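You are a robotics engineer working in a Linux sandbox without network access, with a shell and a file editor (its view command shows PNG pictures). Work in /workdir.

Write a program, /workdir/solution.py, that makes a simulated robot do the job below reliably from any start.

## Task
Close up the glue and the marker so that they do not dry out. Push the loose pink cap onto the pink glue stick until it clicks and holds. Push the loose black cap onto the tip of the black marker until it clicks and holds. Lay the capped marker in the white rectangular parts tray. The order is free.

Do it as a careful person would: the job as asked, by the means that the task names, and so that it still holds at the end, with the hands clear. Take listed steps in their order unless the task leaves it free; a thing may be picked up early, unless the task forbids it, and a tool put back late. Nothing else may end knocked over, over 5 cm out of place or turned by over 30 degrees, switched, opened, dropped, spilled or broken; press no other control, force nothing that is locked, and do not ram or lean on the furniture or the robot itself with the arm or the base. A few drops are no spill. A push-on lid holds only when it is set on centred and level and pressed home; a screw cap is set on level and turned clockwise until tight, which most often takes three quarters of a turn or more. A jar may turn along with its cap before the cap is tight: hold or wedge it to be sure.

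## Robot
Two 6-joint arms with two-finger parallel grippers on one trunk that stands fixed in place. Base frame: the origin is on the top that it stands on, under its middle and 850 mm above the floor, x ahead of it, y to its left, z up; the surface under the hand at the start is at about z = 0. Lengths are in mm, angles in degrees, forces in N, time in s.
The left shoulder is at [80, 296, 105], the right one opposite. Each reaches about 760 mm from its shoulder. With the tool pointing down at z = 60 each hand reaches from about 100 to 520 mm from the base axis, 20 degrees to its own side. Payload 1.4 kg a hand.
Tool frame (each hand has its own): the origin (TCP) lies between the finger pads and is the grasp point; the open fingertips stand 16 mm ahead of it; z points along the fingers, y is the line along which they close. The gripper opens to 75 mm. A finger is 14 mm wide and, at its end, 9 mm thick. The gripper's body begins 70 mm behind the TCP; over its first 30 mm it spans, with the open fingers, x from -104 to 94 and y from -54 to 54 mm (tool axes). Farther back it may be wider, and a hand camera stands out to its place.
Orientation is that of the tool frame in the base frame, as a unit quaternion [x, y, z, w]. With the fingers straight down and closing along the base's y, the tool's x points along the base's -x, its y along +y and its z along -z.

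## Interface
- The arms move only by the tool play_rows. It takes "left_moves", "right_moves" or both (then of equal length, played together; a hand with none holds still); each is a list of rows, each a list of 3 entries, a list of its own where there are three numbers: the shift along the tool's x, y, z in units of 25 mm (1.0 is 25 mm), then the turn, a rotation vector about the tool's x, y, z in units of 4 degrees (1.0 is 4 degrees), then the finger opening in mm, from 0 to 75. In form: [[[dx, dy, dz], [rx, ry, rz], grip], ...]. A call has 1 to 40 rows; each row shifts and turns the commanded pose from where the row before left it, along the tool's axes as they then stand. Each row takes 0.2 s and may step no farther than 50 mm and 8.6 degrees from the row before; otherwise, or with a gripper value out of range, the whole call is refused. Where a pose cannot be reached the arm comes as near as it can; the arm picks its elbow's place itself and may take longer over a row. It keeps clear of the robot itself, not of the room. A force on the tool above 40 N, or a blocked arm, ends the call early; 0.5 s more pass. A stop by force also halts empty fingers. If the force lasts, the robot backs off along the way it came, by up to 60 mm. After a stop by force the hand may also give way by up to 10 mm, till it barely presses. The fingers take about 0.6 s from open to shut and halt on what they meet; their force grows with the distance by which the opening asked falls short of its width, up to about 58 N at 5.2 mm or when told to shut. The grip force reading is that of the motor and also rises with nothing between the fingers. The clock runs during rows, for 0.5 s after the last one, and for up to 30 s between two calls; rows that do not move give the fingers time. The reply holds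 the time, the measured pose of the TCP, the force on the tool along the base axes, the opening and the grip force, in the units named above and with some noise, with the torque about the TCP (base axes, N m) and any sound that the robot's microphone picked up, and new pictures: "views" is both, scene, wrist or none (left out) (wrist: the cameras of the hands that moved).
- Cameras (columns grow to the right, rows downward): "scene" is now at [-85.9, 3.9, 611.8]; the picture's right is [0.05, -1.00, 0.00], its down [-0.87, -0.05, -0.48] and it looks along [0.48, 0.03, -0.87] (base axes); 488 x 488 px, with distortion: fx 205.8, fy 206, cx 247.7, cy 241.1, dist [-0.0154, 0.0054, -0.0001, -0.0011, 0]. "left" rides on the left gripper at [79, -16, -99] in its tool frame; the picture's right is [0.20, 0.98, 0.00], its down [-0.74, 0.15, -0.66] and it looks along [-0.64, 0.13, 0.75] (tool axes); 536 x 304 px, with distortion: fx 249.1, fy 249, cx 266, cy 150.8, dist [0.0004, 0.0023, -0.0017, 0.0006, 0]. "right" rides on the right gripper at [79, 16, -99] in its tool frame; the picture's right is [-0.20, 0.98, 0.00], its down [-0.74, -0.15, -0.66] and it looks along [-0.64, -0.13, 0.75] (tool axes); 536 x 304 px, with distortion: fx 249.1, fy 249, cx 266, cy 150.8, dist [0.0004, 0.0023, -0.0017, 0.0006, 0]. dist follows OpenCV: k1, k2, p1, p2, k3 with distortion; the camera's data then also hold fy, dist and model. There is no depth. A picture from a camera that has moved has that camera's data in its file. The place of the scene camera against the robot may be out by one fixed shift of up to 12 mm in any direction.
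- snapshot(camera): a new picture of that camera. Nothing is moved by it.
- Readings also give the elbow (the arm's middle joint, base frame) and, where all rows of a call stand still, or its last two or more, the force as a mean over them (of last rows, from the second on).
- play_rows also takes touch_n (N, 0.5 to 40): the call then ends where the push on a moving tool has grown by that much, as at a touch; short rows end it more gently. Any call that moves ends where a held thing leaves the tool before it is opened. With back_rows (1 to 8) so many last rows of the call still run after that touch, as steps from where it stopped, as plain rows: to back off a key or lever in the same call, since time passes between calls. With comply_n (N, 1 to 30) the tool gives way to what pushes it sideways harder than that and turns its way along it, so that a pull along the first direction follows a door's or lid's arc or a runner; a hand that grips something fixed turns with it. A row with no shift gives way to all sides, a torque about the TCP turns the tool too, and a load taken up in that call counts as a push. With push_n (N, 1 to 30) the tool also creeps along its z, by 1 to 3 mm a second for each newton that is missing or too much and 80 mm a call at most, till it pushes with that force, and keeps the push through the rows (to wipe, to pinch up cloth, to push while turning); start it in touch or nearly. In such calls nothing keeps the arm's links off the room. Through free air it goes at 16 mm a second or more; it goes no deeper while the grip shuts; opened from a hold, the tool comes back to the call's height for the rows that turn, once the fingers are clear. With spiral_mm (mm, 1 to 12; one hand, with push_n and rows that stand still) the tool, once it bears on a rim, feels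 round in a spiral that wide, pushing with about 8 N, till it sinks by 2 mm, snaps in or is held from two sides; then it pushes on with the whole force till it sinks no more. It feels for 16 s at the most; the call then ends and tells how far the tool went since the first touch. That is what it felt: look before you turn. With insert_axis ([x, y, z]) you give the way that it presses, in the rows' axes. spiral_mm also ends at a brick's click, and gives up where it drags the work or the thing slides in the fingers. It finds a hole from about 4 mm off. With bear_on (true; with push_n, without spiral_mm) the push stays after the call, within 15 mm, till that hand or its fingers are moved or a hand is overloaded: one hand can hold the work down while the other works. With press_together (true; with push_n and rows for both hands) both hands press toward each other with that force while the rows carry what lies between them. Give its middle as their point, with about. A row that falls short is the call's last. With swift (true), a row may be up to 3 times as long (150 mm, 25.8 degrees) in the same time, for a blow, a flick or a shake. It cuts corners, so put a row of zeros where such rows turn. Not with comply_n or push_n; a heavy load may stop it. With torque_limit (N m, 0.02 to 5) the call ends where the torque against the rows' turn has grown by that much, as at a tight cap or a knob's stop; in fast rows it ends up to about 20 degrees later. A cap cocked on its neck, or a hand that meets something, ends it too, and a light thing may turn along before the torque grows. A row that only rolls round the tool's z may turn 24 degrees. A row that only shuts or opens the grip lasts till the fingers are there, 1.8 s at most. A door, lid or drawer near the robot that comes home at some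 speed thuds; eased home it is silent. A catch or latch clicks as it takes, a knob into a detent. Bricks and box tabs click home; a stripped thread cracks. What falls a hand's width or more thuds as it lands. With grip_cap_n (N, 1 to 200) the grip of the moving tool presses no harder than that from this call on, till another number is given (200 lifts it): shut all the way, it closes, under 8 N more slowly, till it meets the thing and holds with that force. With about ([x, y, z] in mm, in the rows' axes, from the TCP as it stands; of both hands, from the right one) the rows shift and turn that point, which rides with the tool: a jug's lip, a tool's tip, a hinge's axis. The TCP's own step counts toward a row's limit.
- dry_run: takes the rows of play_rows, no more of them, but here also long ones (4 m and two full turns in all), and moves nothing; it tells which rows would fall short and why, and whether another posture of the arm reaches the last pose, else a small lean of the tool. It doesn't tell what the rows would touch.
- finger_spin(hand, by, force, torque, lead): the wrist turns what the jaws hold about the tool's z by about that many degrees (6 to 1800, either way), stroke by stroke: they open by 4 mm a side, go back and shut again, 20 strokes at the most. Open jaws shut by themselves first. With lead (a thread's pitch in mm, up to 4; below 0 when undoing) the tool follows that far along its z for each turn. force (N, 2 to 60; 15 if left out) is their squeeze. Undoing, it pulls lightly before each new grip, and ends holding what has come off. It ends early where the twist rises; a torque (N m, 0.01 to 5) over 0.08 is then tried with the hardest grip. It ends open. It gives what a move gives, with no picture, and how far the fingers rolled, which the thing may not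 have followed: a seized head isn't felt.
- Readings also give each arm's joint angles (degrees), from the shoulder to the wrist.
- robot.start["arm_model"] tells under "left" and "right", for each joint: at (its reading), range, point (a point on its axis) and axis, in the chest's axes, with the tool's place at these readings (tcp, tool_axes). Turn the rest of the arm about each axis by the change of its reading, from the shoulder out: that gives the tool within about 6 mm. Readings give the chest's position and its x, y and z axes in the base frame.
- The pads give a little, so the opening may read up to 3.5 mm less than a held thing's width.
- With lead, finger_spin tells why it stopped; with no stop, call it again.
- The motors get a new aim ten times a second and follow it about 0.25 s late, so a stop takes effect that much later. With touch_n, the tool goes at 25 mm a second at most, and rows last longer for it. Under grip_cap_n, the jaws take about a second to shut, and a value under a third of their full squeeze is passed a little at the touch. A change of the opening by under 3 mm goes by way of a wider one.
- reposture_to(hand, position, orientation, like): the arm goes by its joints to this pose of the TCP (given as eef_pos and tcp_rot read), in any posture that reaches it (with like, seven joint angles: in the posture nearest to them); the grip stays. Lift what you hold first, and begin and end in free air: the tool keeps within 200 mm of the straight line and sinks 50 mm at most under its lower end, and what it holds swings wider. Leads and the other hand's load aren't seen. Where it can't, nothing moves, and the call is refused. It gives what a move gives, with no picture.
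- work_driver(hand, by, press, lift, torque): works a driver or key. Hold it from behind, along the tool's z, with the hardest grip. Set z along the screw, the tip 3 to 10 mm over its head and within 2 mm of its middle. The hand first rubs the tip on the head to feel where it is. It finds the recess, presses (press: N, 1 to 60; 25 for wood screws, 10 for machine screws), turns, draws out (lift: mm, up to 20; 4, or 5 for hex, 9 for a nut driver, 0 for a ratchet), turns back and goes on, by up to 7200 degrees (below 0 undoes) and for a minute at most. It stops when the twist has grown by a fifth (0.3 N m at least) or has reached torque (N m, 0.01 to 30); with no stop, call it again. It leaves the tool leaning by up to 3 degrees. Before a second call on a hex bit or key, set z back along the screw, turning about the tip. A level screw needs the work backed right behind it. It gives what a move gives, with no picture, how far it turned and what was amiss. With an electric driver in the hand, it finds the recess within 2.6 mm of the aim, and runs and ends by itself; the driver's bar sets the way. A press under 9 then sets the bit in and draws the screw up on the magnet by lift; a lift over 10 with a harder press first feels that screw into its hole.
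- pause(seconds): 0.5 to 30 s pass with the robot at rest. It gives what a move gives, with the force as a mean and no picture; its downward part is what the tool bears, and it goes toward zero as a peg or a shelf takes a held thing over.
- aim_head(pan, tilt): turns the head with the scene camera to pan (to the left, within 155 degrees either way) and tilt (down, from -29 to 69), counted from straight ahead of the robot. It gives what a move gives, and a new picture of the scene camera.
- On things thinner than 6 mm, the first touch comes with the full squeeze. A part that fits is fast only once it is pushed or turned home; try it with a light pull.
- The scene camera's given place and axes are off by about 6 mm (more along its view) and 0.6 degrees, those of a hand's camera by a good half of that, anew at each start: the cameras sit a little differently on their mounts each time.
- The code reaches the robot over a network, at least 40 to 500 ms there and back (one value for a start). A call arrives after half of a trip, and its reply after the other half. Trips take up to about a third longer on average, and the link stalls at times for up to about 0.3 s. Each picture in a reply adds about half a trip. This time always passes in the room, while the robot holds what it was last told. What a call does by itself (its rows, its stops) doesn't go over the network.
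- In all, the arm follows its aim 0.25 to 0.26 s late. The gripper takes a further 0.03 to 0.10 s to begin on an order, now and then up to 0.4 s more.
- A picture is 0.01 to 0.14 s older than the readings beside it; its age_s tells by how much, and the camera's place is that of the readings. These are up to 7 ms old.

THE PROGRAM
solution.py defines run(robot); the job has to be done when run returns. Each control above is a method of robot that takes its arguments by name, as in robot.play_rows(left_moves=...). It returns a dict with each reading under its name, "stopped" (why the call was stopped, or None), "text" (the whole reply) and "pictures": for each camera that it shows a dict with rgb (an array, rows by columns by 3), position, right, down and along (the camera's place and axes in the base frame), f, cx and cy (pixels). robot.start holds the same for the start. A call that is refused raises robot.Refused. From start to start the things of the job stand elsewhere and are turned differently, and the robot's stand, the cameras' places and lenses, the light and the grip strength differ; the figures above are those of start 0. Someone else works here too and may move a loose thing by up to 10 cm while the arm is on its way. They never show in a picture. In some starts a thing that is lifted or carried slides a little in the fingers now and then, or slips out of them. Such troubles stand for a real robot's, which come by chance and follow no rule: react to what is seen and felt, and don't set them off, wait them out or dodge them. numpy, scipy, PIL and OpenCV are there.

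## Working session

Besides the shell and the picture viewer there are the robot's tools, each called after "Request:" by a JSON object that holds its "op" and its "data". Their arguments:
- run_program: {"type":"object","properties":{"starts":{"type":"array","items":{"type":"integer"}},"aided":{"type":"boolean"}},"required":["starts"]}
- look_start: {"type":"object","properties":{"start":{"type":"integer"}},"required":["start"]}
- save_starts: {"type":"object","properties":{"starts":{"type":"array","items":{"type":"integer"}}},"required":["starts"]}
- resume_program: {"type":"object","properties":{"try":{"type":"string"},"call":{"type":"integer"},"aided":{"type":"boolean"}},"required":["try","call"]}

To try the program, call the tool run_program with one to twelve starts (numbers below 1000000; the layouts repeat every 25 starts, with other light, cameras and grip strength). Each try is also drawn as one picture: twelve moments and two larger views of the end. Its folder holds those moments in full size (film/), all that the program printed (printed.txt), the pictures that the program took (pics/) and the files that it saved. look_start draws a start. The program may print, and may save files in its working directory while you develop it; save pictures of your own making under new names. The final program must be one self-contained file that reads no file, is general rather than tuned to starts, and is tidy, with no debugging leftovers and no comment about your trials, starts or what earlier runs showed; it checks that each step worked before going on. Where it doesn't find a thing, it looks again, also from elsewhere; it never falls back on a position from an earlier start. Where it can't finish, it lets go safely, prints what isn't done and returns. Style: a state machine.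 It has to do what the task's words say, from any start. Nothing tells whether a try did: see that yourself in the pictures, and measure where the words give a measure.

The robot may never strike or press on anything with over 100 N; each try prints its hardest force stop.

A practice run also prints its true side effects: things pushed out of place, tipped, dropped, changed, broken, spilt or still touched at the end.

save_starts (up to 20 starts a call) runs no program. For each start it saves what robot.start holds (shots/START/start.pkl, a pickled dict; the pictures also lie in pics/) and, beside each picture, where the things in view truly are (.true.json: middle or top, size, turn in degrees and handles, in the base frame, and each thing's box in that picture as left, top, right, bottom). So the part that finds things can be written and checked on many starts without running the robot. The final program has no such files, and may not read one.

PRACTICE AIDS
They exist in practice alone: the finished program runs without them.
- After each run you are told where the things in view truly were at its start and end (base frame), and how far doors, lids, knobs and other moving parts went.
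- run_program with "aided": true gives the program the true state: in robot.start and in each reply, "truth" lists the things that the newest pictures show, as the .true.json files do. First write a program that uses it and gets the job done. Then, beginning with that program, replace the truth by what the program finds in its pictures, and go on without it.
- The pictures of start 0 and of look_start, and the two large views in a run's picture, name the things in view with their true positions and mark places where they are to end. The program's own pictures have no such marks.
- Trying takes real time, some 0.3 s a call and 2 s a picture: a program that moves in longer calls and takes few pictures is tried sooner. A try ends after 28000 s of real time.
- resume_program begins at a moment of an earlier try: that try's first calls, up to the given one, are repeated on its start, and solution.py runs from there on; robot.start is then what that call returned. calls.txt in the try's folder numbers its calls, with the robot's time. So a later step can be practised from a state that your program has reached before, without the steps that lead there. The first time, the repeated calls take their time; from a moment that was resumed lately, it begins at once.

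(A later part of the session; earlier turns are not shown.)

```bash
cd /workdir; cat src/20_shapes.py src/30_vision.py src/35_fit.py src/40_find.py | head -c 29500
```

```text
# ---------------------------------------------------------------- the things

# How a surface looks: white or grey, dark, pink, or lighter than what lies beside it.
PLAIN, DARK, PINK, LIGHT = range(4)


class Shape:
    """A round solid: a stack of (start, end, radius, look) along its own z.

    A cap's z runs from its mouth to its closed end, a body's from its foot to its tip.
    """

    def __init__(self, name, *sections):
        self.name = name
        self.sections = sections
        self.length = max(s[1] for s in sections)
        self.radius = max(s[2] for s in sections)

    def outline(self, eye, spacing=2.0):
        """Points, tangents, outward directions and looks of the edges seen from eye."""
        reach, facing = np.hypot(*eye[:2]), np.arctan2(eye[1], eye[0])
        parts = []

        def add(angle, radius, height, out, look):
            angle, height = np.broadcast_arrays(angle, height)
            radial = np.column_stack([np.cos(angle), np.sin(angle), 0 * angle])
            points = radial * radius + np.outer(height, Z)
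            if out == 0:
                tangent, outward = np.tile(Z, (len(angle), 1)), radial
            else:
                tangent, outward = np.cross(Z, radial), np.tile(Z * out, (len(angle), 1))
            parts.append((points, tangent, outward, np.full(len(angle), look)))

        for i, (start, end, radius, look) in enumerate(self.sections):
            half = np.arccos(min(radius / reach, 1.0))
            if end - start > 2.5:
                heights = np.linspace(start + 1, end - 1, max(2, int((end - start) / spacing)))
                for sign in (1, -1):
                    add(facing + sign * half, radius, heights, 0, look)
            for height, out in ((start, -1), (end, 1)):
                beside = self.sections[i + out] if 0 <= i + out < len(self.sections) else None
                arc = np.linspace(-0.85, 0.85, int(4 + 2.6 * radius / spacing))
                if beside is None or beside[2] < radius - 0.6:
                    face_seen = (eye[2] - height) * out > 0
                    if face_seen:
                        add(facing + np.pi + arc * (np.pi - half), radius, height, out, look)
                    if look == PLAIN or not face_seen:
                        add(facing + arc * half, radius, height, out, look)
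                elif look != PLAIN and beside[3] != look:
                    add(facing + arc * half, radius, height, out, look)
        return [np.concatenate(column) for column in zip(*parts)]

    def hides(self, eye, points, grow=0.0):
        """Which of the points the solid hides from eye."""
        ray = eye - points
        a = (ray[:, :2] ** 2).sum(1) + 1e-9
        b = (ray[:, :2] * points[:, :2]).sum(1)
        rise = np.where(np.abs(ray[:, 2]) < 1e-6, 1e-6, ray[:, 2])
        hidden = np.zeros(len(points), bool)
        for start, end, radius, _ in self.sections:
            gap = b * b - a * ((points[:, :2] ** 2).sum(1) - (radius + grow) ** 2)
            root = np.sqrt(np.maximum(gap, 0))
            low, high = np.sort([(start - grow - points[:, 2]) / rise,
                                 (end + grow - points[:, 2]) / rise], axis=0)
            enter = np.maximum(np.maximum((-b - root) / a, low), 0)
            hidden |= (gap > 0) & (enter < np.minimum((-b + root) / a, high))
        return hidden

    def distance(self, points):
        """How far the points are from the solid."""
        radial = np.hypot(points[..., 0], points[..., 1])
        gaps = []
        for start, end, radius, _ in self.sections:
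            a, b = radial - radius, np.abs(points[..., 2] - (start + end) / 2) - (end - start) / 2
            gaps.append(np.hypot(a.clip(0), b.clip(0)) + np.maximum(a, b).clip(None, 0))
        return np.min(gaps, axis=0)

    def surface(self):
        """A coarse set of points on the solid."""
        return np.array([heading(angle) * radius + height * Z
                         for start, end, radius, _ in self.sections
                         for height in np.linspace(start, end, int((end - start) / 12) + 2)
                         for angle in range(0, 360, 60)])


class Tray:
    """A flat open box, with its x along its length and its origin under its middle."""

    name, length = "tray", 12.0
    OUTER, INNER, FLOOR = np.array([75.0, 55.0]), np.array([71.0, 51.0]), 4.0

    def outline(self, eye):
        """The edges of the rim's top, and of the floor where a wall shows its inner face."""
        parts = []
        for way, sign in itertools.product((0, 1), (1, -1)):
            side, along, half = sign * np.eye(3)[way], np.eye(3)[1 - way], self.INNER[way]
            edges = [(half, self.length, -1), (self.OUTER[way], self.length, 1)]
            if eye @ side < half - 20:
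                edges.append((half, self.FLOOR, 1))
            steps = np.arange(10 - self.INNER[1 - way], self.INNER[1 - way] - 9, 5)
            parts += [(side * reach + along * step + height * Z, along, side * out, LIGHT)
                      for reach, height, out in edges for step in steps]
        return [np.array(column) for column in zip(*parts)]

    def hides(self, _eye, points, _grow=0.0):
        return np.zeros(len(points), bool)

    def distance(self, points):
        beyond = np.abs(points) - (*self.OUTER, self.length)
        return norm(beyond.clip(0)) + beyond.max(-1).clip(None, 0)

    def surface(self):
        return self.outline(Z)[0]

    @classmethod
    def spare(cls, thing):
        """The least gap between the walls and a thing that lies in the tray's frame."""
        along = np.abs(thing.axis[..., :2])
        extent = thing.shape.length / 2 * along + thing.shape.radius * along[..., ::-1]
        return (cls.INNER - np.abs(thing.middle[..., :2]) - extent).min(-1)


GLUE = Shape("glue stick", (0, 13.4, 12.7, DARK), (13.4, 64.8, 12.5, PLAIN), (64.8, 87.6, 8.9, PLAIN))
GLUE_CAP = Shape("pink cap", (0, 37, 12.35, PINK))
CLOSED_GLUE = Shape("capped glue stick", GLUE.sections[0], (13.4, 66.5, 12.5, PLAIN),
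                    (66.5, 103.5, 12.35, PINK))
MARKER = Shape("marker", (0, 30.2, 7.7, PLAIN), (30.2, 50.1, 7.8, DARK), (50.1, 93, 7.7, PLAIN),
               (93, 108.2, 4.1, PLAIN), (108.2, 116.8, 1.8, DARK))
MARKER_CAP = Shape("black cap", (0, 35, 7.6, DARK))
CLOSED_MARKER = Shape("capped marker", *MARKER.sections[:3], (93, 128, 7.6, DARK))
TRAY = Tray()


# ---------------------------------------------------------------- cameras

# Edges of a finger as (x, distance out from its pad, z) in the tool frame.
FINGER = np.array([[5.42, 0.56, 16.85], [5.42, 2.96, 16.85], [5.97, 7.57, -11.17],
                   [6.66, 22.0, -47.2], [-7.66, 0.56, 18.46], [-59.2, 0.56, -55.0],
                   [7.0, 0.56, -65.0], [7.0, 25.0, -65.0], [-59.2, 12.0, -65.0],
                   [-7.66, 2.96, 18.46]])
FINGER_EDGES = ((0, 1, 0.5, 0.5, 1), (1, 2, 0.15, 0.9, 10), (2, 3, 0.08, 0.85, 14),
                (4, 0, 0.3, 0.7, 2), (5, 4, 0.45, 0.93, 14))

# For each look, the values of its layer of a picture that are surely not, and well may be, on it.
INSIDE = {PLAIN: (0.22, 0.42), DARK: (0.75, 0.5), PINK: (-0.05, -0.2), LIGHT: (-0.35, -0.6)}


def finger_corners(opening, side):
    corners = FINGER.copy()
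    corners[:, 1] = side * (opening / 2 + corners[:, 1])
    return corners


class View:
    """A picture with its lens. A hand's camera stands at tool @ mount."""

    def __init__(self, picture, hand=None, tool=None, mount=None, opening=None):
        self.rgb = np.asarray(picture["rgb"], np.float32)
        self.size = np.array(self.rgb.shape[1::-1])
        self.focus = np.array([picture["f"], picture.get("fy", picture["f"])], float)
        self.centre = np.array([picture["cx"], picture["cy"]], float)
        self.dist = np.array(picture.get("dist", np.zeros(5)), float)
        u, _, vt = np.linalg.svd(np.column_stack([picture[k] for k in ("right", "down", "along")]))
        self.pose = frame(u @ vt, picture["position"])
        self.hand, self.tool, self.opening = hand, tool, opening
        if hand:
            self.mount = inverse(tool) @ self.pose if mount is None else mount
            self.pose = tool @ self.mount
        self.table = self._table_colour()
        self.even = self.rgb / self.table
        grey = self.even.mean(2)
        self.layers = {PLAIN: grey, DARK: grey, LIGHT: -grey,
                       PINK: self.even[..., 1] - self.even[..., 0]}

    def _table_colour(self):
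        """The commonest light, nearly grey colour."""
        pixels = self.rgb[::4, ::4].reshape(-1, 3)
        pixels = pixels[np.ptp(pixels, axis=1) < 0.3 * pixels.max(1)]
        level = pixels.mean(1)
        return np.median(pixels[level > 0.7 * np.percentile(level, 90)], axis=0) + 1.0

    def project(self, points, pose=None):
        pose = self.pose if pose is None else pose
        seen = (np.asarray(points, float) - pose[:3, 3]) @ pose[:3, :3]
        x, y = np.moveaxis(seen[..., :2] / np.maximum(seen[..., 2:], 5.0), -1, 0).clip(-3, 3)
        k1, k2, p1, p2, k3 = self.dist
        r2 = x * x + y * y
        swell = 1 + r2 * (k1 + r2 * (k2 + r2 * k3))
        bent = np.stack([x * swell + 2 * p1 * x * y + p2 * (r2 + 2 * x * x),
                         y * swell + p1 * (r2 + 2 * y * y) + 2 * p2 * x * y], -1)
        return bent * self.focus + self.centre

    def inside(self, pixels, margin=3):
        return ((pixels > margin) & (pixels < self.size - 1 - margin)).all(-1)

    def normals(self, points, tangents, outward, pose=None):
        """Pixels of edge points, and the edge's outward normals in the picture."""
        pixels = self.project(points, pose)
        along = unit(self.project(points + 0.1 * tangents, pose) - pixels)
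        normal = np.column_stack([along[:, 1], -along[:, 0]])
        out = self.project(points + 0.1 * outward, pose) - pixels
        return pixels, normal * np.where((normal * out).sum(1) < 0, -1, 1)[:, None]

    def covered(self, points, radius):
        """Mask of the pixels that balls round the points cover."""
        mask = np.zeros(self.rgb.shape[:2], np.uint8)
        for (u, v), depth in zip(self.project(points), carry(inverse(self.pose), points)[:, 2]):
            if depth > 20:
                cv2.circle(mask, (int(u), int(v)), int(self.focus[0] * radius / depth + 1), 1, -1)
        return mask > 0


def sample(image, pixels):
    """Bilinear values of an image at an array of pixels."""
    flat = np.asarray(pixels, np.float32).reshape(-1, 2)
    padded = np.resize(flat, (len(flat) // 1024 + 1, 1024, 2))
    values = cv2.remap(image, padded, None, cv2.INTER_LINEAR, borderMode=cv2.BORDER_REPLICATE)
    return values.reshape((-1,) + image.shape[2:])[:len(flat)].reshape(
        pixels.shape[:-1] + image.shape[2:])


def find_edges(view, pixels, normals, looks, reach):
    """Offsets along the normals to the best edge within reach, and its contrast."""
    steps = np.arange(-reach - 3, reach + 3.01, 0.25)
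    sideways = np.column_stack([normals[:, 1], -normals[:, 0]])
    line = pixels[:, None] + normals[:, None] * steps[:, None]
    profile = np.zeros(line.shape[:2])
    for look in np.unique(looks):
        for slide in (-1.0, 0.0, 1.0):
            which = looks == look
            profile[which] += sample(view.layers[look],
                                     line[which] + slide * sideways[which, None]) / 3
    rise, steps = profile[:, 8:] - profile[:, :-8], steps[4:-4]
    strength = np.where((looks == PLAIN)[:, None], np.abs(rise), rise)
    peaks = np.zeros(strength.shape, bool)
    peaks[:, 1:-1] = (strength[:, 1:-1] >= strength[:, 2:]) & (strength[:, 1:-1] > strength[:, :-2])
    merit = np.sqrt(np.clip(strength, 0, 0.4)) * np.exp(-0.5 * (steps / reach) ** 2)
    best = np.argmax(merit * (peaks & (np.abs(steps) <= reach)), axis=1)
    rows = np.arange(len(best))
    contrast = strength[rows, best] * (best > 0)
    rise = rise * np.sign(rise[rows, best])[:, None]
    weight = np.clip(rise - 0.7 * contrast[:, None], 0, None)
    weight *= np.abs(steps - steps[best][:, None]) <= 1.5
    return (weight * steps).sum(1) / (weight.sum(1) + 1e-9), contrast


def match_outline(view, pixels, normals, looks, reach, swing=0.0, zoom=0.0):
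    """The outline shifted (px), turned (degrees) and zoomed to where the picture bears it out.

    Also returns about how many of its points lie on an edge there, with their colour inside.
    """
    pad, maps = 2 * reach + 3, {}
    for look in np.unique(looks):
        layer = view.layers[look]
        smooth = np.subtract(*(cv2.GaussianBlur(layer, (0, 0), blur) for blur in (1.2, 4)))
        images = [cv2.Sobel(smooth, cv2.CV_32F, dx, 1 - dx) / 8 for dx in (1, 0)]
        wrong, right = INSIDE[look]
        images.append(((layer - wrong) / (right - wrong)).clip(0, 1))
        maps[look] = [np.pad(image, pad) for image in images]
    middle = pixels.mean(0)
    span = np.linalg.norm(pixels - middle, axis=1).max()
    shifts = np.arange(-reach, reach + 1)
    nearness = 1 - 0.1 * (shifts[:, None] ** 2 + shifts ** 2) / reach ** 2

    def spread(limit, step):
        count = int(limit / step + 0.5)
        return np.arange(-count, count + 1) * step

    def window(image, pixel):
        u, v = np.round(pixel).astype(int) + pad - reach
        return image[v:v + len(shifts), u:u + len(shifts)]

    best = (pixels, 0.0)
    for angle, growth in itertools.product(spread(swing, np.degrees(2.5 / span)),
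                                           spread(zoom, max(0.025, 2.5 / span))):
        rot = turn(Z * angle)[:2, :2]
        moved = (pixels - middle) @ rot.T * (1 + growth) + middle
        near = view.inside(moved, -reach)
        score = np.zeros((len(shifts),) * 2, np.float32)
        for pixel, normal, look in zip(moved[near], normals[near] @ rot.T, looks[near]):
            (nx, ny), (gx, gy) = normal.tolist(), (window(m, pixel) for m in maps[look][:2])
            step = gx * nx + gy * ny
            clean = ((np.abs(step) if look == PLAIN else step) - np.abs(gx * ny - gy * nx)).clip(0)
            score += (clean / (clean + (0.012 if look in (PLAIN, LIGHT) else 0.025))
                      * window(maps[look][2], pixel - 1.5 * normal))
        score *= nearness
        row, column = np.unravel_index(score.argmax(), score.shape)
        if score.max() > best[1]:
            best = (moved + [shifts[column], shifts[row]], score.max())
    return best


def refine(misfit, x, sigma, weights, tolerance, expected=0.0):
    """Robust Gauss-Newton steps on misfit(x), with x drawn to what is expected by its sigma."""
    for _ in range(3):
        residual = misfit(x)
        slope = np.array([misfit(x + 1e-3 * e) - residual for e in np.eye(len(x))]).T / 1e-3
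        w = weights / (1 + (residual / tolerance) ** 2)
        x = x - np.linalg.solve(slope.T @ (slope * w[:, None]) + np.diag(sigma ** -2.0),
                                slope.T @ (w * residual) + (x - expected) / sigma ** 2)
    return x


def calibrate_mount(views):
    """Where a hand's camera sits on its tool, from the outline of its own fingers.

    Returns the mount and the share of the outline that was found.
    """
    outlines = []
    for view in views:
        parts = []
        for side in (1, -1):
            corners = finger_corners(view.opening, side)
            for a, b, first, last, count in FINGER_EDGES:
                if a >= 4 and side * view.mount[1, 3] > 0 and view.opening < 45:
                    continue
                edge = corners[b] - corners[a]
                out = Z if a == 0 else side * Y * (1 if a < 4 else -1)
                parts.append((corners[a] + np.linspace(first, last, count)[:, None] * edge,
                              np.tile(unit(edge), (count, 1)), np.tile(out, (count, 1))))
        outlines.append([np.concatenate(column) for column in zip(*parts)])

    def mount(x):
        return frame(turn(x[3:]) @ views[0].mount[:3, :3], views[0].mount[:3, 3] + x[:3])

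    x, sigma = np.zeros(6), np.array([3.0, 3.0, 3.0, 0.3, 0.3, 0.3])
    for reach in (None, 6, 3, 2, 2):
        found = []
        for view, (points, tangents, outward) in zip(views, outlines):
            pixels, normals = view.normals(points, tangents, outward, mount(x))
            looks = np.full(len(points), DARK)
            if reach is None:
                edges, good = match_outline(view, pixels, normals, looks, 22)[0], looks > 0
            else:
                shift, contrast = find_edges(view, pixels, normals, looks, reach)
                edges, good = pixels + normals * shift[:, None], contrast > 0.12
            found.append((view, points, edges, normals, good))

        def misfit(x):
            return np.concatenate([((view.project(points, mount(x)) - edges) * normals).sum(1)
                                   for view, points, edges, normals, _ in found])

        good = np.concatenate([f[4] for f in found])
        x = refine(misfit, x, sigma, good * (0.2 if reach is None else 10.0), (reach or 20) / 4)
    return mount(x), np.mean(good & (np.abs(misfit(x)) < 0.7))


# ---------------------------------------------------------------- fitting things to pictures

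ARM_DOUBT = np.array([10.0, 10.0, 7.0, 2.5, 2.5, 2.5])
ON_TABLE = np.array([5.0, 5.0, 0.3, 0.3, 0.3, 10.0])
IN_HAND = np.array([3.0, 0.6, 3.0, 1.0, 6.0, 1.0])


def erred(tool, error):
    """The true pose of a tool that is off its reading by a shift and a turn."""
    return frame(turn(error[3:]) @ tool[:3, :3], tool[:3, 3] + error[:3])


class Thing:
    """A shape with its pose: in the tool frame of the hand that holds it, or in the base frame."""

    def __init__(self, shape, pose, hand=None):
        self.shape, self.pose, self.hand = shape, pose, hand

    @property
    def axis(self):
        return self.pose[..., :3, 2]

    @property
    def upright(self):
        return np.all(np.abs(self.axis[..., 2]) > 0.7)

    def point(self, height):
        return self.pose[..., :3, 3] + height * self.axis

    @property
    def middle(self):
        return self.point(self.shape.length / 2)

    def matches(self, other):
        return (self.shape is other.shape and self.upright == other.upright
                and norm(self.middle - other.middle) < 25)

    def surface(self):
        return carry(self.pose, self.shape.surface())

    def distance(self, points):
        return self.shape.distance(carry(inverse(self.pose), points))

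    def corrected(self, x):
        pivot = np.zeros(3) if self.hand else self.middle
        return Thing(self.shape, shifted(swung(self.pose, turn(x[3:]), pivot), x[:3]), self.hand)


class Fit:
    """Poses of things and of the hands that see them, fitted together to the edges in the views.

    doubt is how far (mm) the things may lie from where they are expected, and errors how far
    each hand was last found from its reading. Afterwards tools are the true tool poses, things
    the corrected things, placed the same in the base frame, and support[hand, i] the share of
    thing i's visible outline that this hand's view bears out.
    """

    def __init__(self, views, things, doubt, errors, others=()):
        self.views, self.given, self.others = views, things, others
        self.sigma = np.concatenate([ARM_DOUBT] * len(views)
                                    + [IN_HAND if t.hand else ON_TABLE for t in things])
        x = np.concatenate([errors[view.hand] for view in views] + [np.zeros(6)] * len(things))
        pairs = list(itertools.product(range(len(views)), range(len(things))))
        pairs.sort(key=lambda pair: (things[pair[1]].hand != views[pair[0]].hand,
                                     -things[pair[1]].shape.length))
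        self.found, start = {}, x
        for rough, (v, t) in itertools.product((doubt, 12, 5) if doubt > 12 else (doubt,), pairs):
            own = things[t].hand == views[v].hand
            self._gather(x, v, t, doubt=min(rough, 10) if own else rough)
            for tolerance in (rough + 3, 3):
                x = refine(self._misfit, x, self.sigma, 0.1 * self._weights(), tolerance, start)
        for near in (4, 2.5, 1.5, 1.5):
            for v, t in pairs:
                self._gather(x, v, t, near=near)
            x = refine(self._misfit, x, self.sigma, 3.0 * self._weights(), near / 3)
        self.errors = {view.hand: x[6 * v:6 * v + 6] for v, view in enumerate(views)}
        self.tools, self.things, self.placed = self._unpack(x)
        self.support, self.count, self.poor = {}, {}, set()
        for (v, t), (points, edges, normals, weights) in self.found.items():
            pixels = views[v].project(carry(self.placed[t].pose, points), self._eye(self.tools, v))
            good = (np.abs(((pixels - edges) * normals).sum(1)) < 1.1) & (weights > 0.2)
            self.support[views[v].hand, t] = good.sum() / max(len(good), 1)
            self.count[views[v].hand, t] = int(good.sum())
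            if len(good) > 20 and good.mean() < (0.85 if things[t].shape is TRAY else 0.66):
                self.poor.add((views[v].hand, t))

    def sees(self, hand, i):
        return self.support[hand, i] > 0.52 and self.count[hand, i] >= 12

    def merit(self):
        return sum(self.count[pair] * support for pair, support in self.support.items())

    def _unpack(self, x):
        blocks = x.reshape(-1, 6)
        tools = {view.hand: erred(view.tool, block) for view, block in zip(self.views, blocks)}
        things = [t.corrected(b) for t, b in zip(self.given, blocks[len(self.views):])]
        placed = [Thing(t.shape, tools[t.hand] @ t.pose) if t.hand else t for t in things]
        return tools, things, placed

    def _eye(self, tools, v):
        return tools[self.views[v].hand] @ self.views[v].mount

    def _gather(self, x, v, t, near=0.0, doubt=0.0):
        """Pair the visible outline of thing t with places in view v, as a whole or edge by edge."""
        tools, _, placed = self._unpack(x)
        view, eye, pose = self.views[v], self._eye(tools, v), placed[t].pose
        local_eye = carry(inverse(pose), eye[:3, 3])
        points, tangents, outward, looks = placed[t].shape.outline(local_eye)
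        world = carry(pose, points)
        pixels, normals = view.normals(world, tangents @ pose[:3, :3].T,
                                       outward @ pose[:3, :3].T, eye)
        hidden = placed[t].shape.hides(local_eye, points, -0.2)
        for other in placed[:t] + placed[t + 1:] + list(self.others):
            back = inverse(other.pose)
            hidden |= other.shape.hides(carry(back, eye[:3, 3]), carry(back, world), -0.3)
        for holder in self.views:
            back = inverse(tools[holder.hand])
            hidden |= fingers_hide(holder.opening, carry(back, eye[:3, 3]), carry(back, world))
        share = doubt / np.median(norm(world - eye[:3, 3]))
        reach = int(min(3 + share * view.focus[0], 80))
        keep = ~hidden & view.inside(pixels, 6 - reach)
        points, pixels, normals, looks = points[keep], pixels[keep], normals[keep], looks[keep]
        if len(points) < 4:
            self.found[v, t] = (points, pixels, normals, np.zeros(len(points)))
        elif doubt:
            swing = 2 + doubt / (8 if placed[t].upright or placed[t].hand else 2)
            edges, score = match_outline(view, pixels, normals, looks, reach, swing,
                                         min(0.7 * share, 0.2))
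            seen = view.inside(edges)
            self.found[v, t] = (points, edges, normals, 1.0 * seen * (score > 3 + seen.sum() / 8))
        else:
            shift, contrast = find_edges(view, pixels, normals, looks, near)
            floor = np.where(np.isin(looks, (PLAIN, LIGHT)), 0.05, 0.12)
            self.found[v, t] = (points, pixels + normals * shift[:, None], normals,
                                np.clip(contrast, 0, None) ** 2 / (contrast ** 2 + floor ** 2))

    def _weights(self):
        return np.concatenate([found[3] for found in self.found.values()])

    def _misfit(self, x):
        tools, _, placed = self._unpack(x)
        return np.concatenate([
            ((self.views[v].project(carry(placed[t].pose, points), self._eye(tools, v)) - edges)
             * normals).sum(1) for (v, t), (points, edges, normals, _) in self.found.items()])


def find_load(view, load):
    """Where a thing is that has slid in the fingers of the hand whose view this is."""
    fits = [Fit([view], [load.corrected(np.r_[0, 0, 0, pivot * Y])], 10, {view.hand: np.zeros(6)})
            for pivot in range(-48, 49, 12)]
    return max(fits, key=Fit.merit).things[0]


def best_fit(views, things, doubt, errors, others):
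    """A Fit or, where that is poor, the best of several from other starts."""
    fit = Fit(views, things, doubt, errors, others)
    things = list(things)
    for view, (i, thing) in itertools.product(views, enumerate(things)):
        if thing.hand == view.hand and (view.hand, i) in fit.poor:
            things[i] = find_load(view, thing)
    for nudge in (0 * X, 10 * X, -10 * X, 10 * Y, -10 * Y)[:5 if len(views) == 1 else 1]:
        if fit.poor:
            nudged = {hand: error + np.r_[nudge, 0, 0, 0] for hand, error in errors.items()}
            fit = max(fit, Fit(views, things, max(doubt, 20), nudged, others), key=Fit.merit)
    return fit


def fingers_hide(opening, eye, points, grow=1.0):
    """Which of the points the fingers hide from eye; all in the tool frame."""
    share = np.linspace(0, 1, 60) ** 1.5
    x, y, z = np.moveaxis(points[:, None] + share[:, None] * (eye - points)[:, None], -1, 0)
    out = np.abs(y) - opening / 2
    finger = ((z < 18 + grow) & (z > -65) & (x < 7 + grow) & (x > -8 - grow + 0.7 * (z - 18))
              & (out > 0.5 - grow) & (out < np.interp(z, (-50, -11, 18), (25, 7.6, 3)) + grow))
    body = (z <= -58) & (z > -170) & (x < 10) & (x > -100) & (np.abs(y) < 56)
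    return (finger | body).any(1)


# ---------------------------------------------------------------- finding things on the table

CELL = 3.0
GROUND = np.stack(np.meshgrid(np.arange(30, 700, CELL), np.arange(-480, 480, CELL), [8.0],
                              indexing="ij"), -1)[:, :, 0]
COLOUR = {PLAIN: (1.0, 1.0, 1.0), DARK: (0.2, 0.2, 0.2), PINK: (1.22, 0.47, 0.6)}


def unlike(seen, expected):
    """From 0 to 1, how much two colours differ; both are relative to the table's."""
    red, green, blue = np.moveaxis(seen - expected, -1, 0)
    return np.minimum(np.sqrt(((red + green + blue) / 1.2) ** 2 + ((red - green) / 0.7) ** 2
                              + ((blue - green) / 0.28) ** 2), 1.0)


class Sight:
    """A picture of the table, searched for things. hidden marks the pixels that show the arms."""

    def __init__(self, view, hidden, bases):
        self.view, self.eye = view, view.pose[:3, 3]
        self.hidden, self.bases = hidden.astype(np.float32), bases
        pixels = view.project(GROUND)
        self.open = self.shows(pixels) & ~self.at_base(GROUND)
        plan = sample(view.even, pixels)
        table = self.open & (plan.mean(2) > 0.6) & (np.ptp(plan, axis=2) < 0.2)
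        weight = table[..., None].astype(np.float32)
        self.level = ((cv2.blur(plan * weight, (61, 61)) + 0.02)
                      / (cv2.blur(weight, (61, 61))[..., None] + 0.02))
        self.plan = plan / self.level

    def shows(self, pixels):
        return self.view.inside(pixels) & (sample(self.hidden, pixels) < 0.5)

    def at_base(self, points):
        """Which points lie at the plate that an arm stands on."""
        return np.any([(np.abs(points - base)[..., :2] < (115, 175)).all(-1)
                       for base in self.bases], axis=0)

    def find(self, shape):
        """Likely poses of a shape as (merit, thing), the best first; a merit of 1 is perfect."""
        if shape is TRAY:
            return self._find_tray()
        start, end, _, look = max((s for s in shape.sections if s[3] != PLAIN),
                                  key=lambda s: (s[3] == PINK, s[1] - s[0]))
        key = (start + end) / 2
        found = []
        for cell in self._blobs(look):
            for upright in (True, False):
                height = key if upright else shape.radius
                ray = GROUND[cell] - self.eye
                place = self.eye + ray * (height - self.eye[2]) / ray[2]
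                best = np.zeros(3)
                for shifts, yaws in (((-4, 0, 4), np.arange(0, 360, 8)), ((-4, -2, 0, 2, 4), (-3, 0, 3))):
                    trials = best + list(itertools.product(shifts, shifts, [0] if upright else yaws))
                    axes = np.tile(Z, (len(trials), 1)) if upright else heading(trials[:, 2])
                    feet = place + trials * (1, 1, 0) - key * axes
                    merit = self._merit(shape, feet, axes, self.level[cell])
                    i = merit.argmax()
                    best = trials[i]
                found.append((merit[i], Thing(shape, axis_frame(axes[i], feet[i]))))
        return sorted(found, key=lambda entry: -entry[0])

    def _blobs(self, look):
        """Cells at the middle of small dark or pink patches."""
        red, green, blue = np.moveaxis(self.plan, -1, 0)
        if look == PINK:
            mark = np.minimum(red - green, 4 * (blue - green)).clip(0, 1)
        else:
            mark = (1 - self.plan.max(2)).clip(0, 1)
        near = cv2.GaussianBlur(mark, (0, 0), 1.8)
        far = cv2.GaussianBlur(mark, (0, 0), 7)
        peak = (near - far) * self.open * (far < 0.4)
        cells = np.argwhere((peak >= cv2.dilate(peak, np.ones((5, 5)))) 
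```

```bash
cd /workdir; cat dev/tr.py dev/dbg.py dev/build.py; python dev/tr.py 018 4 | tail -50
```

```text
# compact trace: python tr.py RUN START [from-fit to-fit]
import sys,re,glob
L=open(glob.glob(f'/workdir/runs/{sys.argv[1]}_start{sys.argv[2]}/trace.txt')[0]).read().splitlines()
a,b=(int(sys.argv[3]),int(sys.argv[4])) if len(sys.argv)>3 else (-1,999)
n=-1;o=''
for l in L:
    l=l.strip()
    m=re.match(r'fit (\d+) \[(.*?)\] (\S+) (.*?) [lr]\[',l)
    if m: n=int(m[1]); l='#%s %s'%(m[1],re.sub(r'0\.(\d\d)',r'\1',m[4]))
    if not a<=n<=b: continue
    if l.startswith('creep'): o+=' '+l[6:].replace(' ','/'); continue
    if l.startswith('before'): continue
    if l.startswith(('press','pull')): l=re.sub(r'array|\s+|\[\[.*','',l)
    l=re.sub(r'\s+',' ',l).replace('mouth ','M').replace('found ','').replace('[0. 0. 1.]','').replace('array','')
    o+=('\n' if l.isupper() and not l.startswith('M[') else ' | ')+l[:130]
print(o)

import pickle, time
np.set_printoptions(precision=2, suppress=True, linewidth=200)
def drawfit(F, v, s=2, size=(200, 170), gamma=0.8, label=''):
    view = F.views[v]; allp = []
    for (vv, t), (points, edges, normals, w) in F.found.items():
        if vv != v or not len(points): continue
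        px = view.project(carry(F.placed[t].pose, points), F._eye(F.tools, v))
        good = (np.abs(((px-edges)*normals).sum(1)) < 1.1) & (w > .2)
        allp += list(zip(px, good))
    P = np.array([a[0] for a in allp]) if allp else np.array([[268, 152.]])
    c = ((P.min(0)+P.max(0))/2).clip(0, view.size)
    wh = np.array(size).astype(int)
    o = np.round(c-wh/2).astype(int)
    im = cv2.copyMakeBorder((255*(view.rgb[..., ::-1]/255)**gamma).astype(np.uint8), 300, 300, 300, 300, 0)[o[1]+300:o[1]+300+wh[1], o[0]+300:o[0]+300+wh[0]]
    im = cv2.resize(im, None, fx=s, fy=s, interpolation=cv2.INTER_CUBIC)
    for p, g in allp:
        cv2.circle(im, tuple(int(round(a)) for a in (p-o+.5)*s-.5), 1, (0, 255, 0) if g else (255, 0, 0), -1)
    cv2.putText(im, label, (3, 14), 0, 0.5, (0, 255, 255), 1)
    return im
def truth(r, name):
    for th in r.get('truth', []):
        if th['name'] == name: return th
FITS = []
_fit_init = Fit.__init__
def _logged(self, views, things, doubt, errors, *a, **k):
    t0 = time.time()
    errors0 = {h: e.copy() for h, e in errors.items()}
    _fit_init(self, views, things, doubt, errors, *a, **k)
    n = len(FITS); FITS.append(0)
    print('  fit', n, [t.shape.name for t in things], doubt, ' '.join('%s%d:%.2f/%d' % (h[0], t, s, self.count[h, t]) for (h, t), s in self.support.items()),
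          ' '.join('%s%s' % (h[0], e.round(1)) for h, e in self.errors.items()), '%.1fs' % (time.time()-t0))
    for v in range(len(views)):
        cv2.imwrite('fit%03d%s.png' % (n, views[v].hand[0]), drawfit(self, v, label='%d %s' % (n, views[v].hand)))
    pickle.dump(dict(views=[dict(rgb=v.rgb.astype(np.uint8), f=v.focus[0], fy=v.focus[1], cx=v.centre[0], cy=v.centre[1], dist=v.dist, position=v.pose[:3, 3], right=v.pose[:3, 0], down=v.pose[:3, 1], along=v.pose[:3, 2], hand=v.hand, tool=v.tool, mount=v.mount, opening=v.opening) for v in views],
                     things=[(t.shape.name, t.pose, t.hand) for t in things], doubt=doubt, errors=errors0, out=[(t.shape.name, t.pose, t.hand) for t in self.things], out_errors=self.errors,
                     others=[(t.shape.name, t.pose, t.hand) for t in self.others]), open('fit%03d.pkl' % n, 'wb'))
Fit.__init__ = _logged
LOG = []
_play = Rig.play
def _play_logged(self, paths, *a, **k):
    try: _play(self, paths, *a, **k)
    finally:
        r = {key: v for key, v in self.reply.items() if key != 'pictures'}
        LOG.append((r, {h: p.copy() for h, p in self.command.items()}, list(paths)))
        pickle.dump(LOG, open('log.pkl', 'wb'))
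        extra = [l for l in r['text'].split('\n') if not l.startswith(('left', 'right', 'chest', 'head', 'time_s', 'stops so far', 'stopped in'))]
        if extra or r['stopped']: print('  !', r['time_s'], r['stopped'], extra)
Rig.play = _play_logged
import builtins
_lines = []
def print(*a):
    _lines.append(' '.join(str(x) for x in a)); open('trace.txt', 'a').write(_lines[-1] + '\n')
_run = run
def run(robot):
    try: _run(robot)
    finally:
        builtins.print(' | '.join(l[:70] for l in _lines if not l.startswith((' ', 'mount')) and not l.isupper())[-700:])
import sys, glob
files = sorted(glob.glob('/workdir/src/*.py')) + ['/workdir/dev/%s.py' % a for a in sys.argv[1:]]
open('/workdir/solution.py', 'w').write(''.join(open(f).read() for f in files).rstrip('\n') + '\n')

PREPARE | mount left 0.92 | mount right 0.89
SURVEY | scene [('black cap', 0.99, [326.0, 201.0, 18.0], [0.0, 0.0, 1.0]), ('tray', 0.91, [561.0, 75.0, 6.0], [0.0, 0.0, 1.0]), ('marker',
CHOOSE | plan [(1.0, 'marker', 'left'), (1.0, 'black cap', 'right')]
PICK | #0 l0:85/173 | #1 l0:85/173 | #2 l0:84/170 | #3 l0:89/108
CHOOSE | plan [(1.0, 'black cap', 'right')]
PICK | #4 r0:1.00/60 | #5 r0:95/57 | #6 r0:67/40 | #7 r0:97/58 | #8 r0:1.00/28
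CHOOSE
MEET | plan 0.66 [([288., -43., 88.]), ([195., -38., 152.])] | #9 l1:85/104 r0:1.00/29 r1:86/69 l0:00/0 | M[161.1 20. 5.7] | #10 l1:84/103 r0:1.00/29 r1:87/76 l0:1.00/13 | M[139.1 8.6 1.4]
SLIDE_ON | #11 l1:80/99 r0:1.00/29 r1:88/79 l0:1.00/20 | M[131.2 1. 0.7] | #12 l1:81/100 r0:1.00/29 r1:83/73 l0:1.00/22 | M[124.6 0.9 1. ] 124.6/0.9 122.7/1.4 120.5/0.5 118.6/0.5 116.4/0.9 113.6/0.9 112.1/0.3 | #13 l1:88/84 r0:93/28 r1:90/66 l0:76/22 | M[111.4 0.7 2. ] 111.4/0.7 109.3/1.1 108.4/0.7 107.1/0.5 106.1/0.4 103.5/0.2 101.3/0.4 | #14 l1:86/68 r0:1.00/29 r1:89/57 l0:73/24 | M[101.6 0.1 1. ] 101.6/0.1 99.3/0.7 97.4/0.2 | #15 l1:90/64 r0:1.00/29 r1:84/54 l0:71/24 | M[97.8 0.2 1. ]
PRESS | press5False[([1.4,-3.1,-1.1]),([1.9,-3.4,0.9])] | press9False[([1.3,-3.7,-0.3]),([0.9,-4.1,2.])] | ! 123.5 None ['heard: snap'] | press13True[([2.,-4.4,-1.4]),([0.1,-4.7,2.5])] | #16 l1:93/64 r0:1.00/30 r1:91/59 l0:71/24 | M[92.8 0.2 1.1] | pull[([-0.8,-0.5,-1.8]),([4.6,-0.2,-1.5])]
HAND_OVER
CHOOSE
LAY | plan 0.83 [552. 69. 31.] | #17 l1:95/108 l0:82/141 | #18 l1:95/108 l0:82/141 | #19 l1:95/108 l0:93/159 | #20 l1:93/106 l0:84/130 | #21 l1:93/106 l0:85/131 | #22 l0:81/156 l1:90/190
CHOOSE | plan [(1.0, 'pink cap', 'right')]
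PICK | #23 r0:1.00/76 | #24 r0:1.00/76 | #25 r0:95/72 | #26 r0:1.00/76 | #27 r0:1.00/45
CHOOSE
MEET | plan 1.0 [([ 67., 93., 140.]), ([157., 43., 163.])] | MEET: a move ended early (out of reach)
RECOVER | RECOVER: a move ended early (out of reach)
RECOVER | RECOVER: a move ended early (out of reach)
RECOVER | RECOVER: a move ended early (out of reach)
RECOVER | RECOVER: a move ended early (out of reach)
RECOVER | RECOVER: a move ended early (out of reach)
RECOVER | RECOVER: a move ended early (out of reach)
RECOVER | RECOVER: a move ended early (out of reach) | end State.GIVE_UP
```

```bash
cd /workdir; tail -45 src/40_find.py; grep -n "!" runs/018_start4/trace.txt | tail -12; ls runs/018_start4; tail -15 runs/018_start4/calls.txt | cut -c1-300
```

```text
        front = unit(across(ray, axes))
        side = np.cross(axes, front)
        on, expected, weights, beside = [], [], [], []
        for start, end, radius, look in shape.sections:
            count = int((end - start) / 8) + 1
            for height in start + (np.arange(count) + 0.5) * (end - start) / count:
                centre = feet + height * axes
                beside += [centre + sign * (radius + 6) * side for sign in (1, -1)]
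                for angle in np.radians((-45, 0, 45) if radius > 5 else (0,)):
                    normal = front * np.cos(angle) + side * np.sin(angle)
                    shade = np.interp(normal[:, 2], (-1, 0, 1), (0.3, 0.68, 1.1))
                    on.append(centre + radius * normal)
                    expected.append(times(shade ** (0.5 if look == PINK else 1), np.array(COLOUR[look])))
                    weights.append(count ** -0.5)
        onward, facing = unit(across(axes, ray)), np.abs(dot(axes, ray))
        for height, sign, section in ((0, -1, 0), (shape.length, 1, -1)):
            reach = sign * (6 + facing * shape.sections[section][2])
            beside += [feet + height * axes + times(reach, onward) + slide * side for slide in (-4, 4)]
        on, beside = (sample(self.view.even, self.view.project(p)) / level for p in (on, beside))
        expected, weights = np.array(expected), np.array(weights)
        gain = weights @ (unlike(on, 1.0) - unlike(on, expected)) / (weights @ unlike(expected, 1.0))
        return gain - (unlike(beside, 0.97) ** 2).mean(0)

    def _find_tray(self):
        """The tray shows as a thin dark rectangle round a light floor."""
        grey = self.plan.mean(2)
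        lines = cv2.morphologyEx(grey, cv2.MORPH_BLACKHAT, np.ones((5, 5))).clip(0, 0.12) / 0.12
        lines *= self.open
        floor = np.interp(grey, (0.8, 1.0), (0, 1)) * (np.ptp(self.plan, axis=2) < 0.2)
        cells = (np.indices((67, 67, 1)).transpose(1, 2, 3, 0)[:, :, 0] - (33, 33, 0)) * CELL
        rim, found = (Tray.OUTER + Tray.INNER) / 2, []
        for yaw in range(0, 180, 3):
            local = (cells @ about(Z, yaw))[..., :2]
            walls = [np.exp(-0.5 * ((sign * local[..., way] - rim[way]) / 2.5) ** 2)
                     * (np.abs(local[..., 1 - way]) < rim[1 - way])
                     for way in (0, 1) for sign in (1, -1)]
            inside = 1.0 * (np.abs(local) < rim - 8).all(-1)
            merit = np.mean([np.sqrt(cv2.filter2D(lines, -1, wall / wall.sum()).clip(0))
                             for wall in walls], axis=0) ** 1.5
            merit *= cv2.filter2D(floor, -1, inside / inside.sum())
            cell = np.unravel_index(merit.argmax(), merit.shape)
            found.append((merit[cell], Thing(TRAY, frame(about(Z, yaw), GROUND[cell] * (1, 1, 0)))))
        return sorted(found, key=lambda entry: -entry[0])


59:  ! 123.5 None ['heard: snap']
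calls.txt
film
film.png
fit000.pkl
fit000l.png
fit001.pkl
fit001l.png
fit002.pkl
fit002l.png
fit003.pkl
fit003l.png
fit004.pkl
fit004r.png
fit005.pkl
fit005r.png
fit006.pkl
fit006r.png
fit007.pkl
fit007r.png
fit008.pkl
fit008r.png
fit009.pkl
fit009l.png
fit009r.png
fit010.pkl
fit010l.png
fit010r.png
fit011.pkl
fit011l.png
fit011r.png
fit012.pkl
fit012l.png
fit012r.png
fit013.pkl
fit013l.png
fit013r.png
fit014.pkl
fit014l.png
fit014r.png
fit015.pkl
fit015l.png
fit015r.png
fit016.pkl
fit016l.png
fit016r.png
fit017.pkl
fit017l.png
fit018.pkl
fit018l.png
fit019.pkl
fit019l.png
fit020.pkl
fit020l.png
fit021.pkl
fit021l.png
fit022.pkl
fit022l.png
fit023.pkl
fit023r.png
fit024.pkl
fit024r.png
fit025.pkl
fit025r.png
fit026.pkl
fit026r.png
fit027.pkl
fit027r.png
log.pkl
pics
printed.txt
solution.py
trace.txt
106 199.7 s play_rows
107 200.5 s play_rows
108 200.6 s snapshot
109 201.9 s play_rows
110 203.8 s play_rows
111 204.0 s snapshot
112 221.1 s play_rows
113 227.0 s play_rows
114 230.1 s play_rows
115 233.2 s play_rows
116 236.1 s play_rows
117 239.0 s play_rows
118 242.1 s play_rows
119 244.9 s play_rows
120 247.4 s play_rows
```

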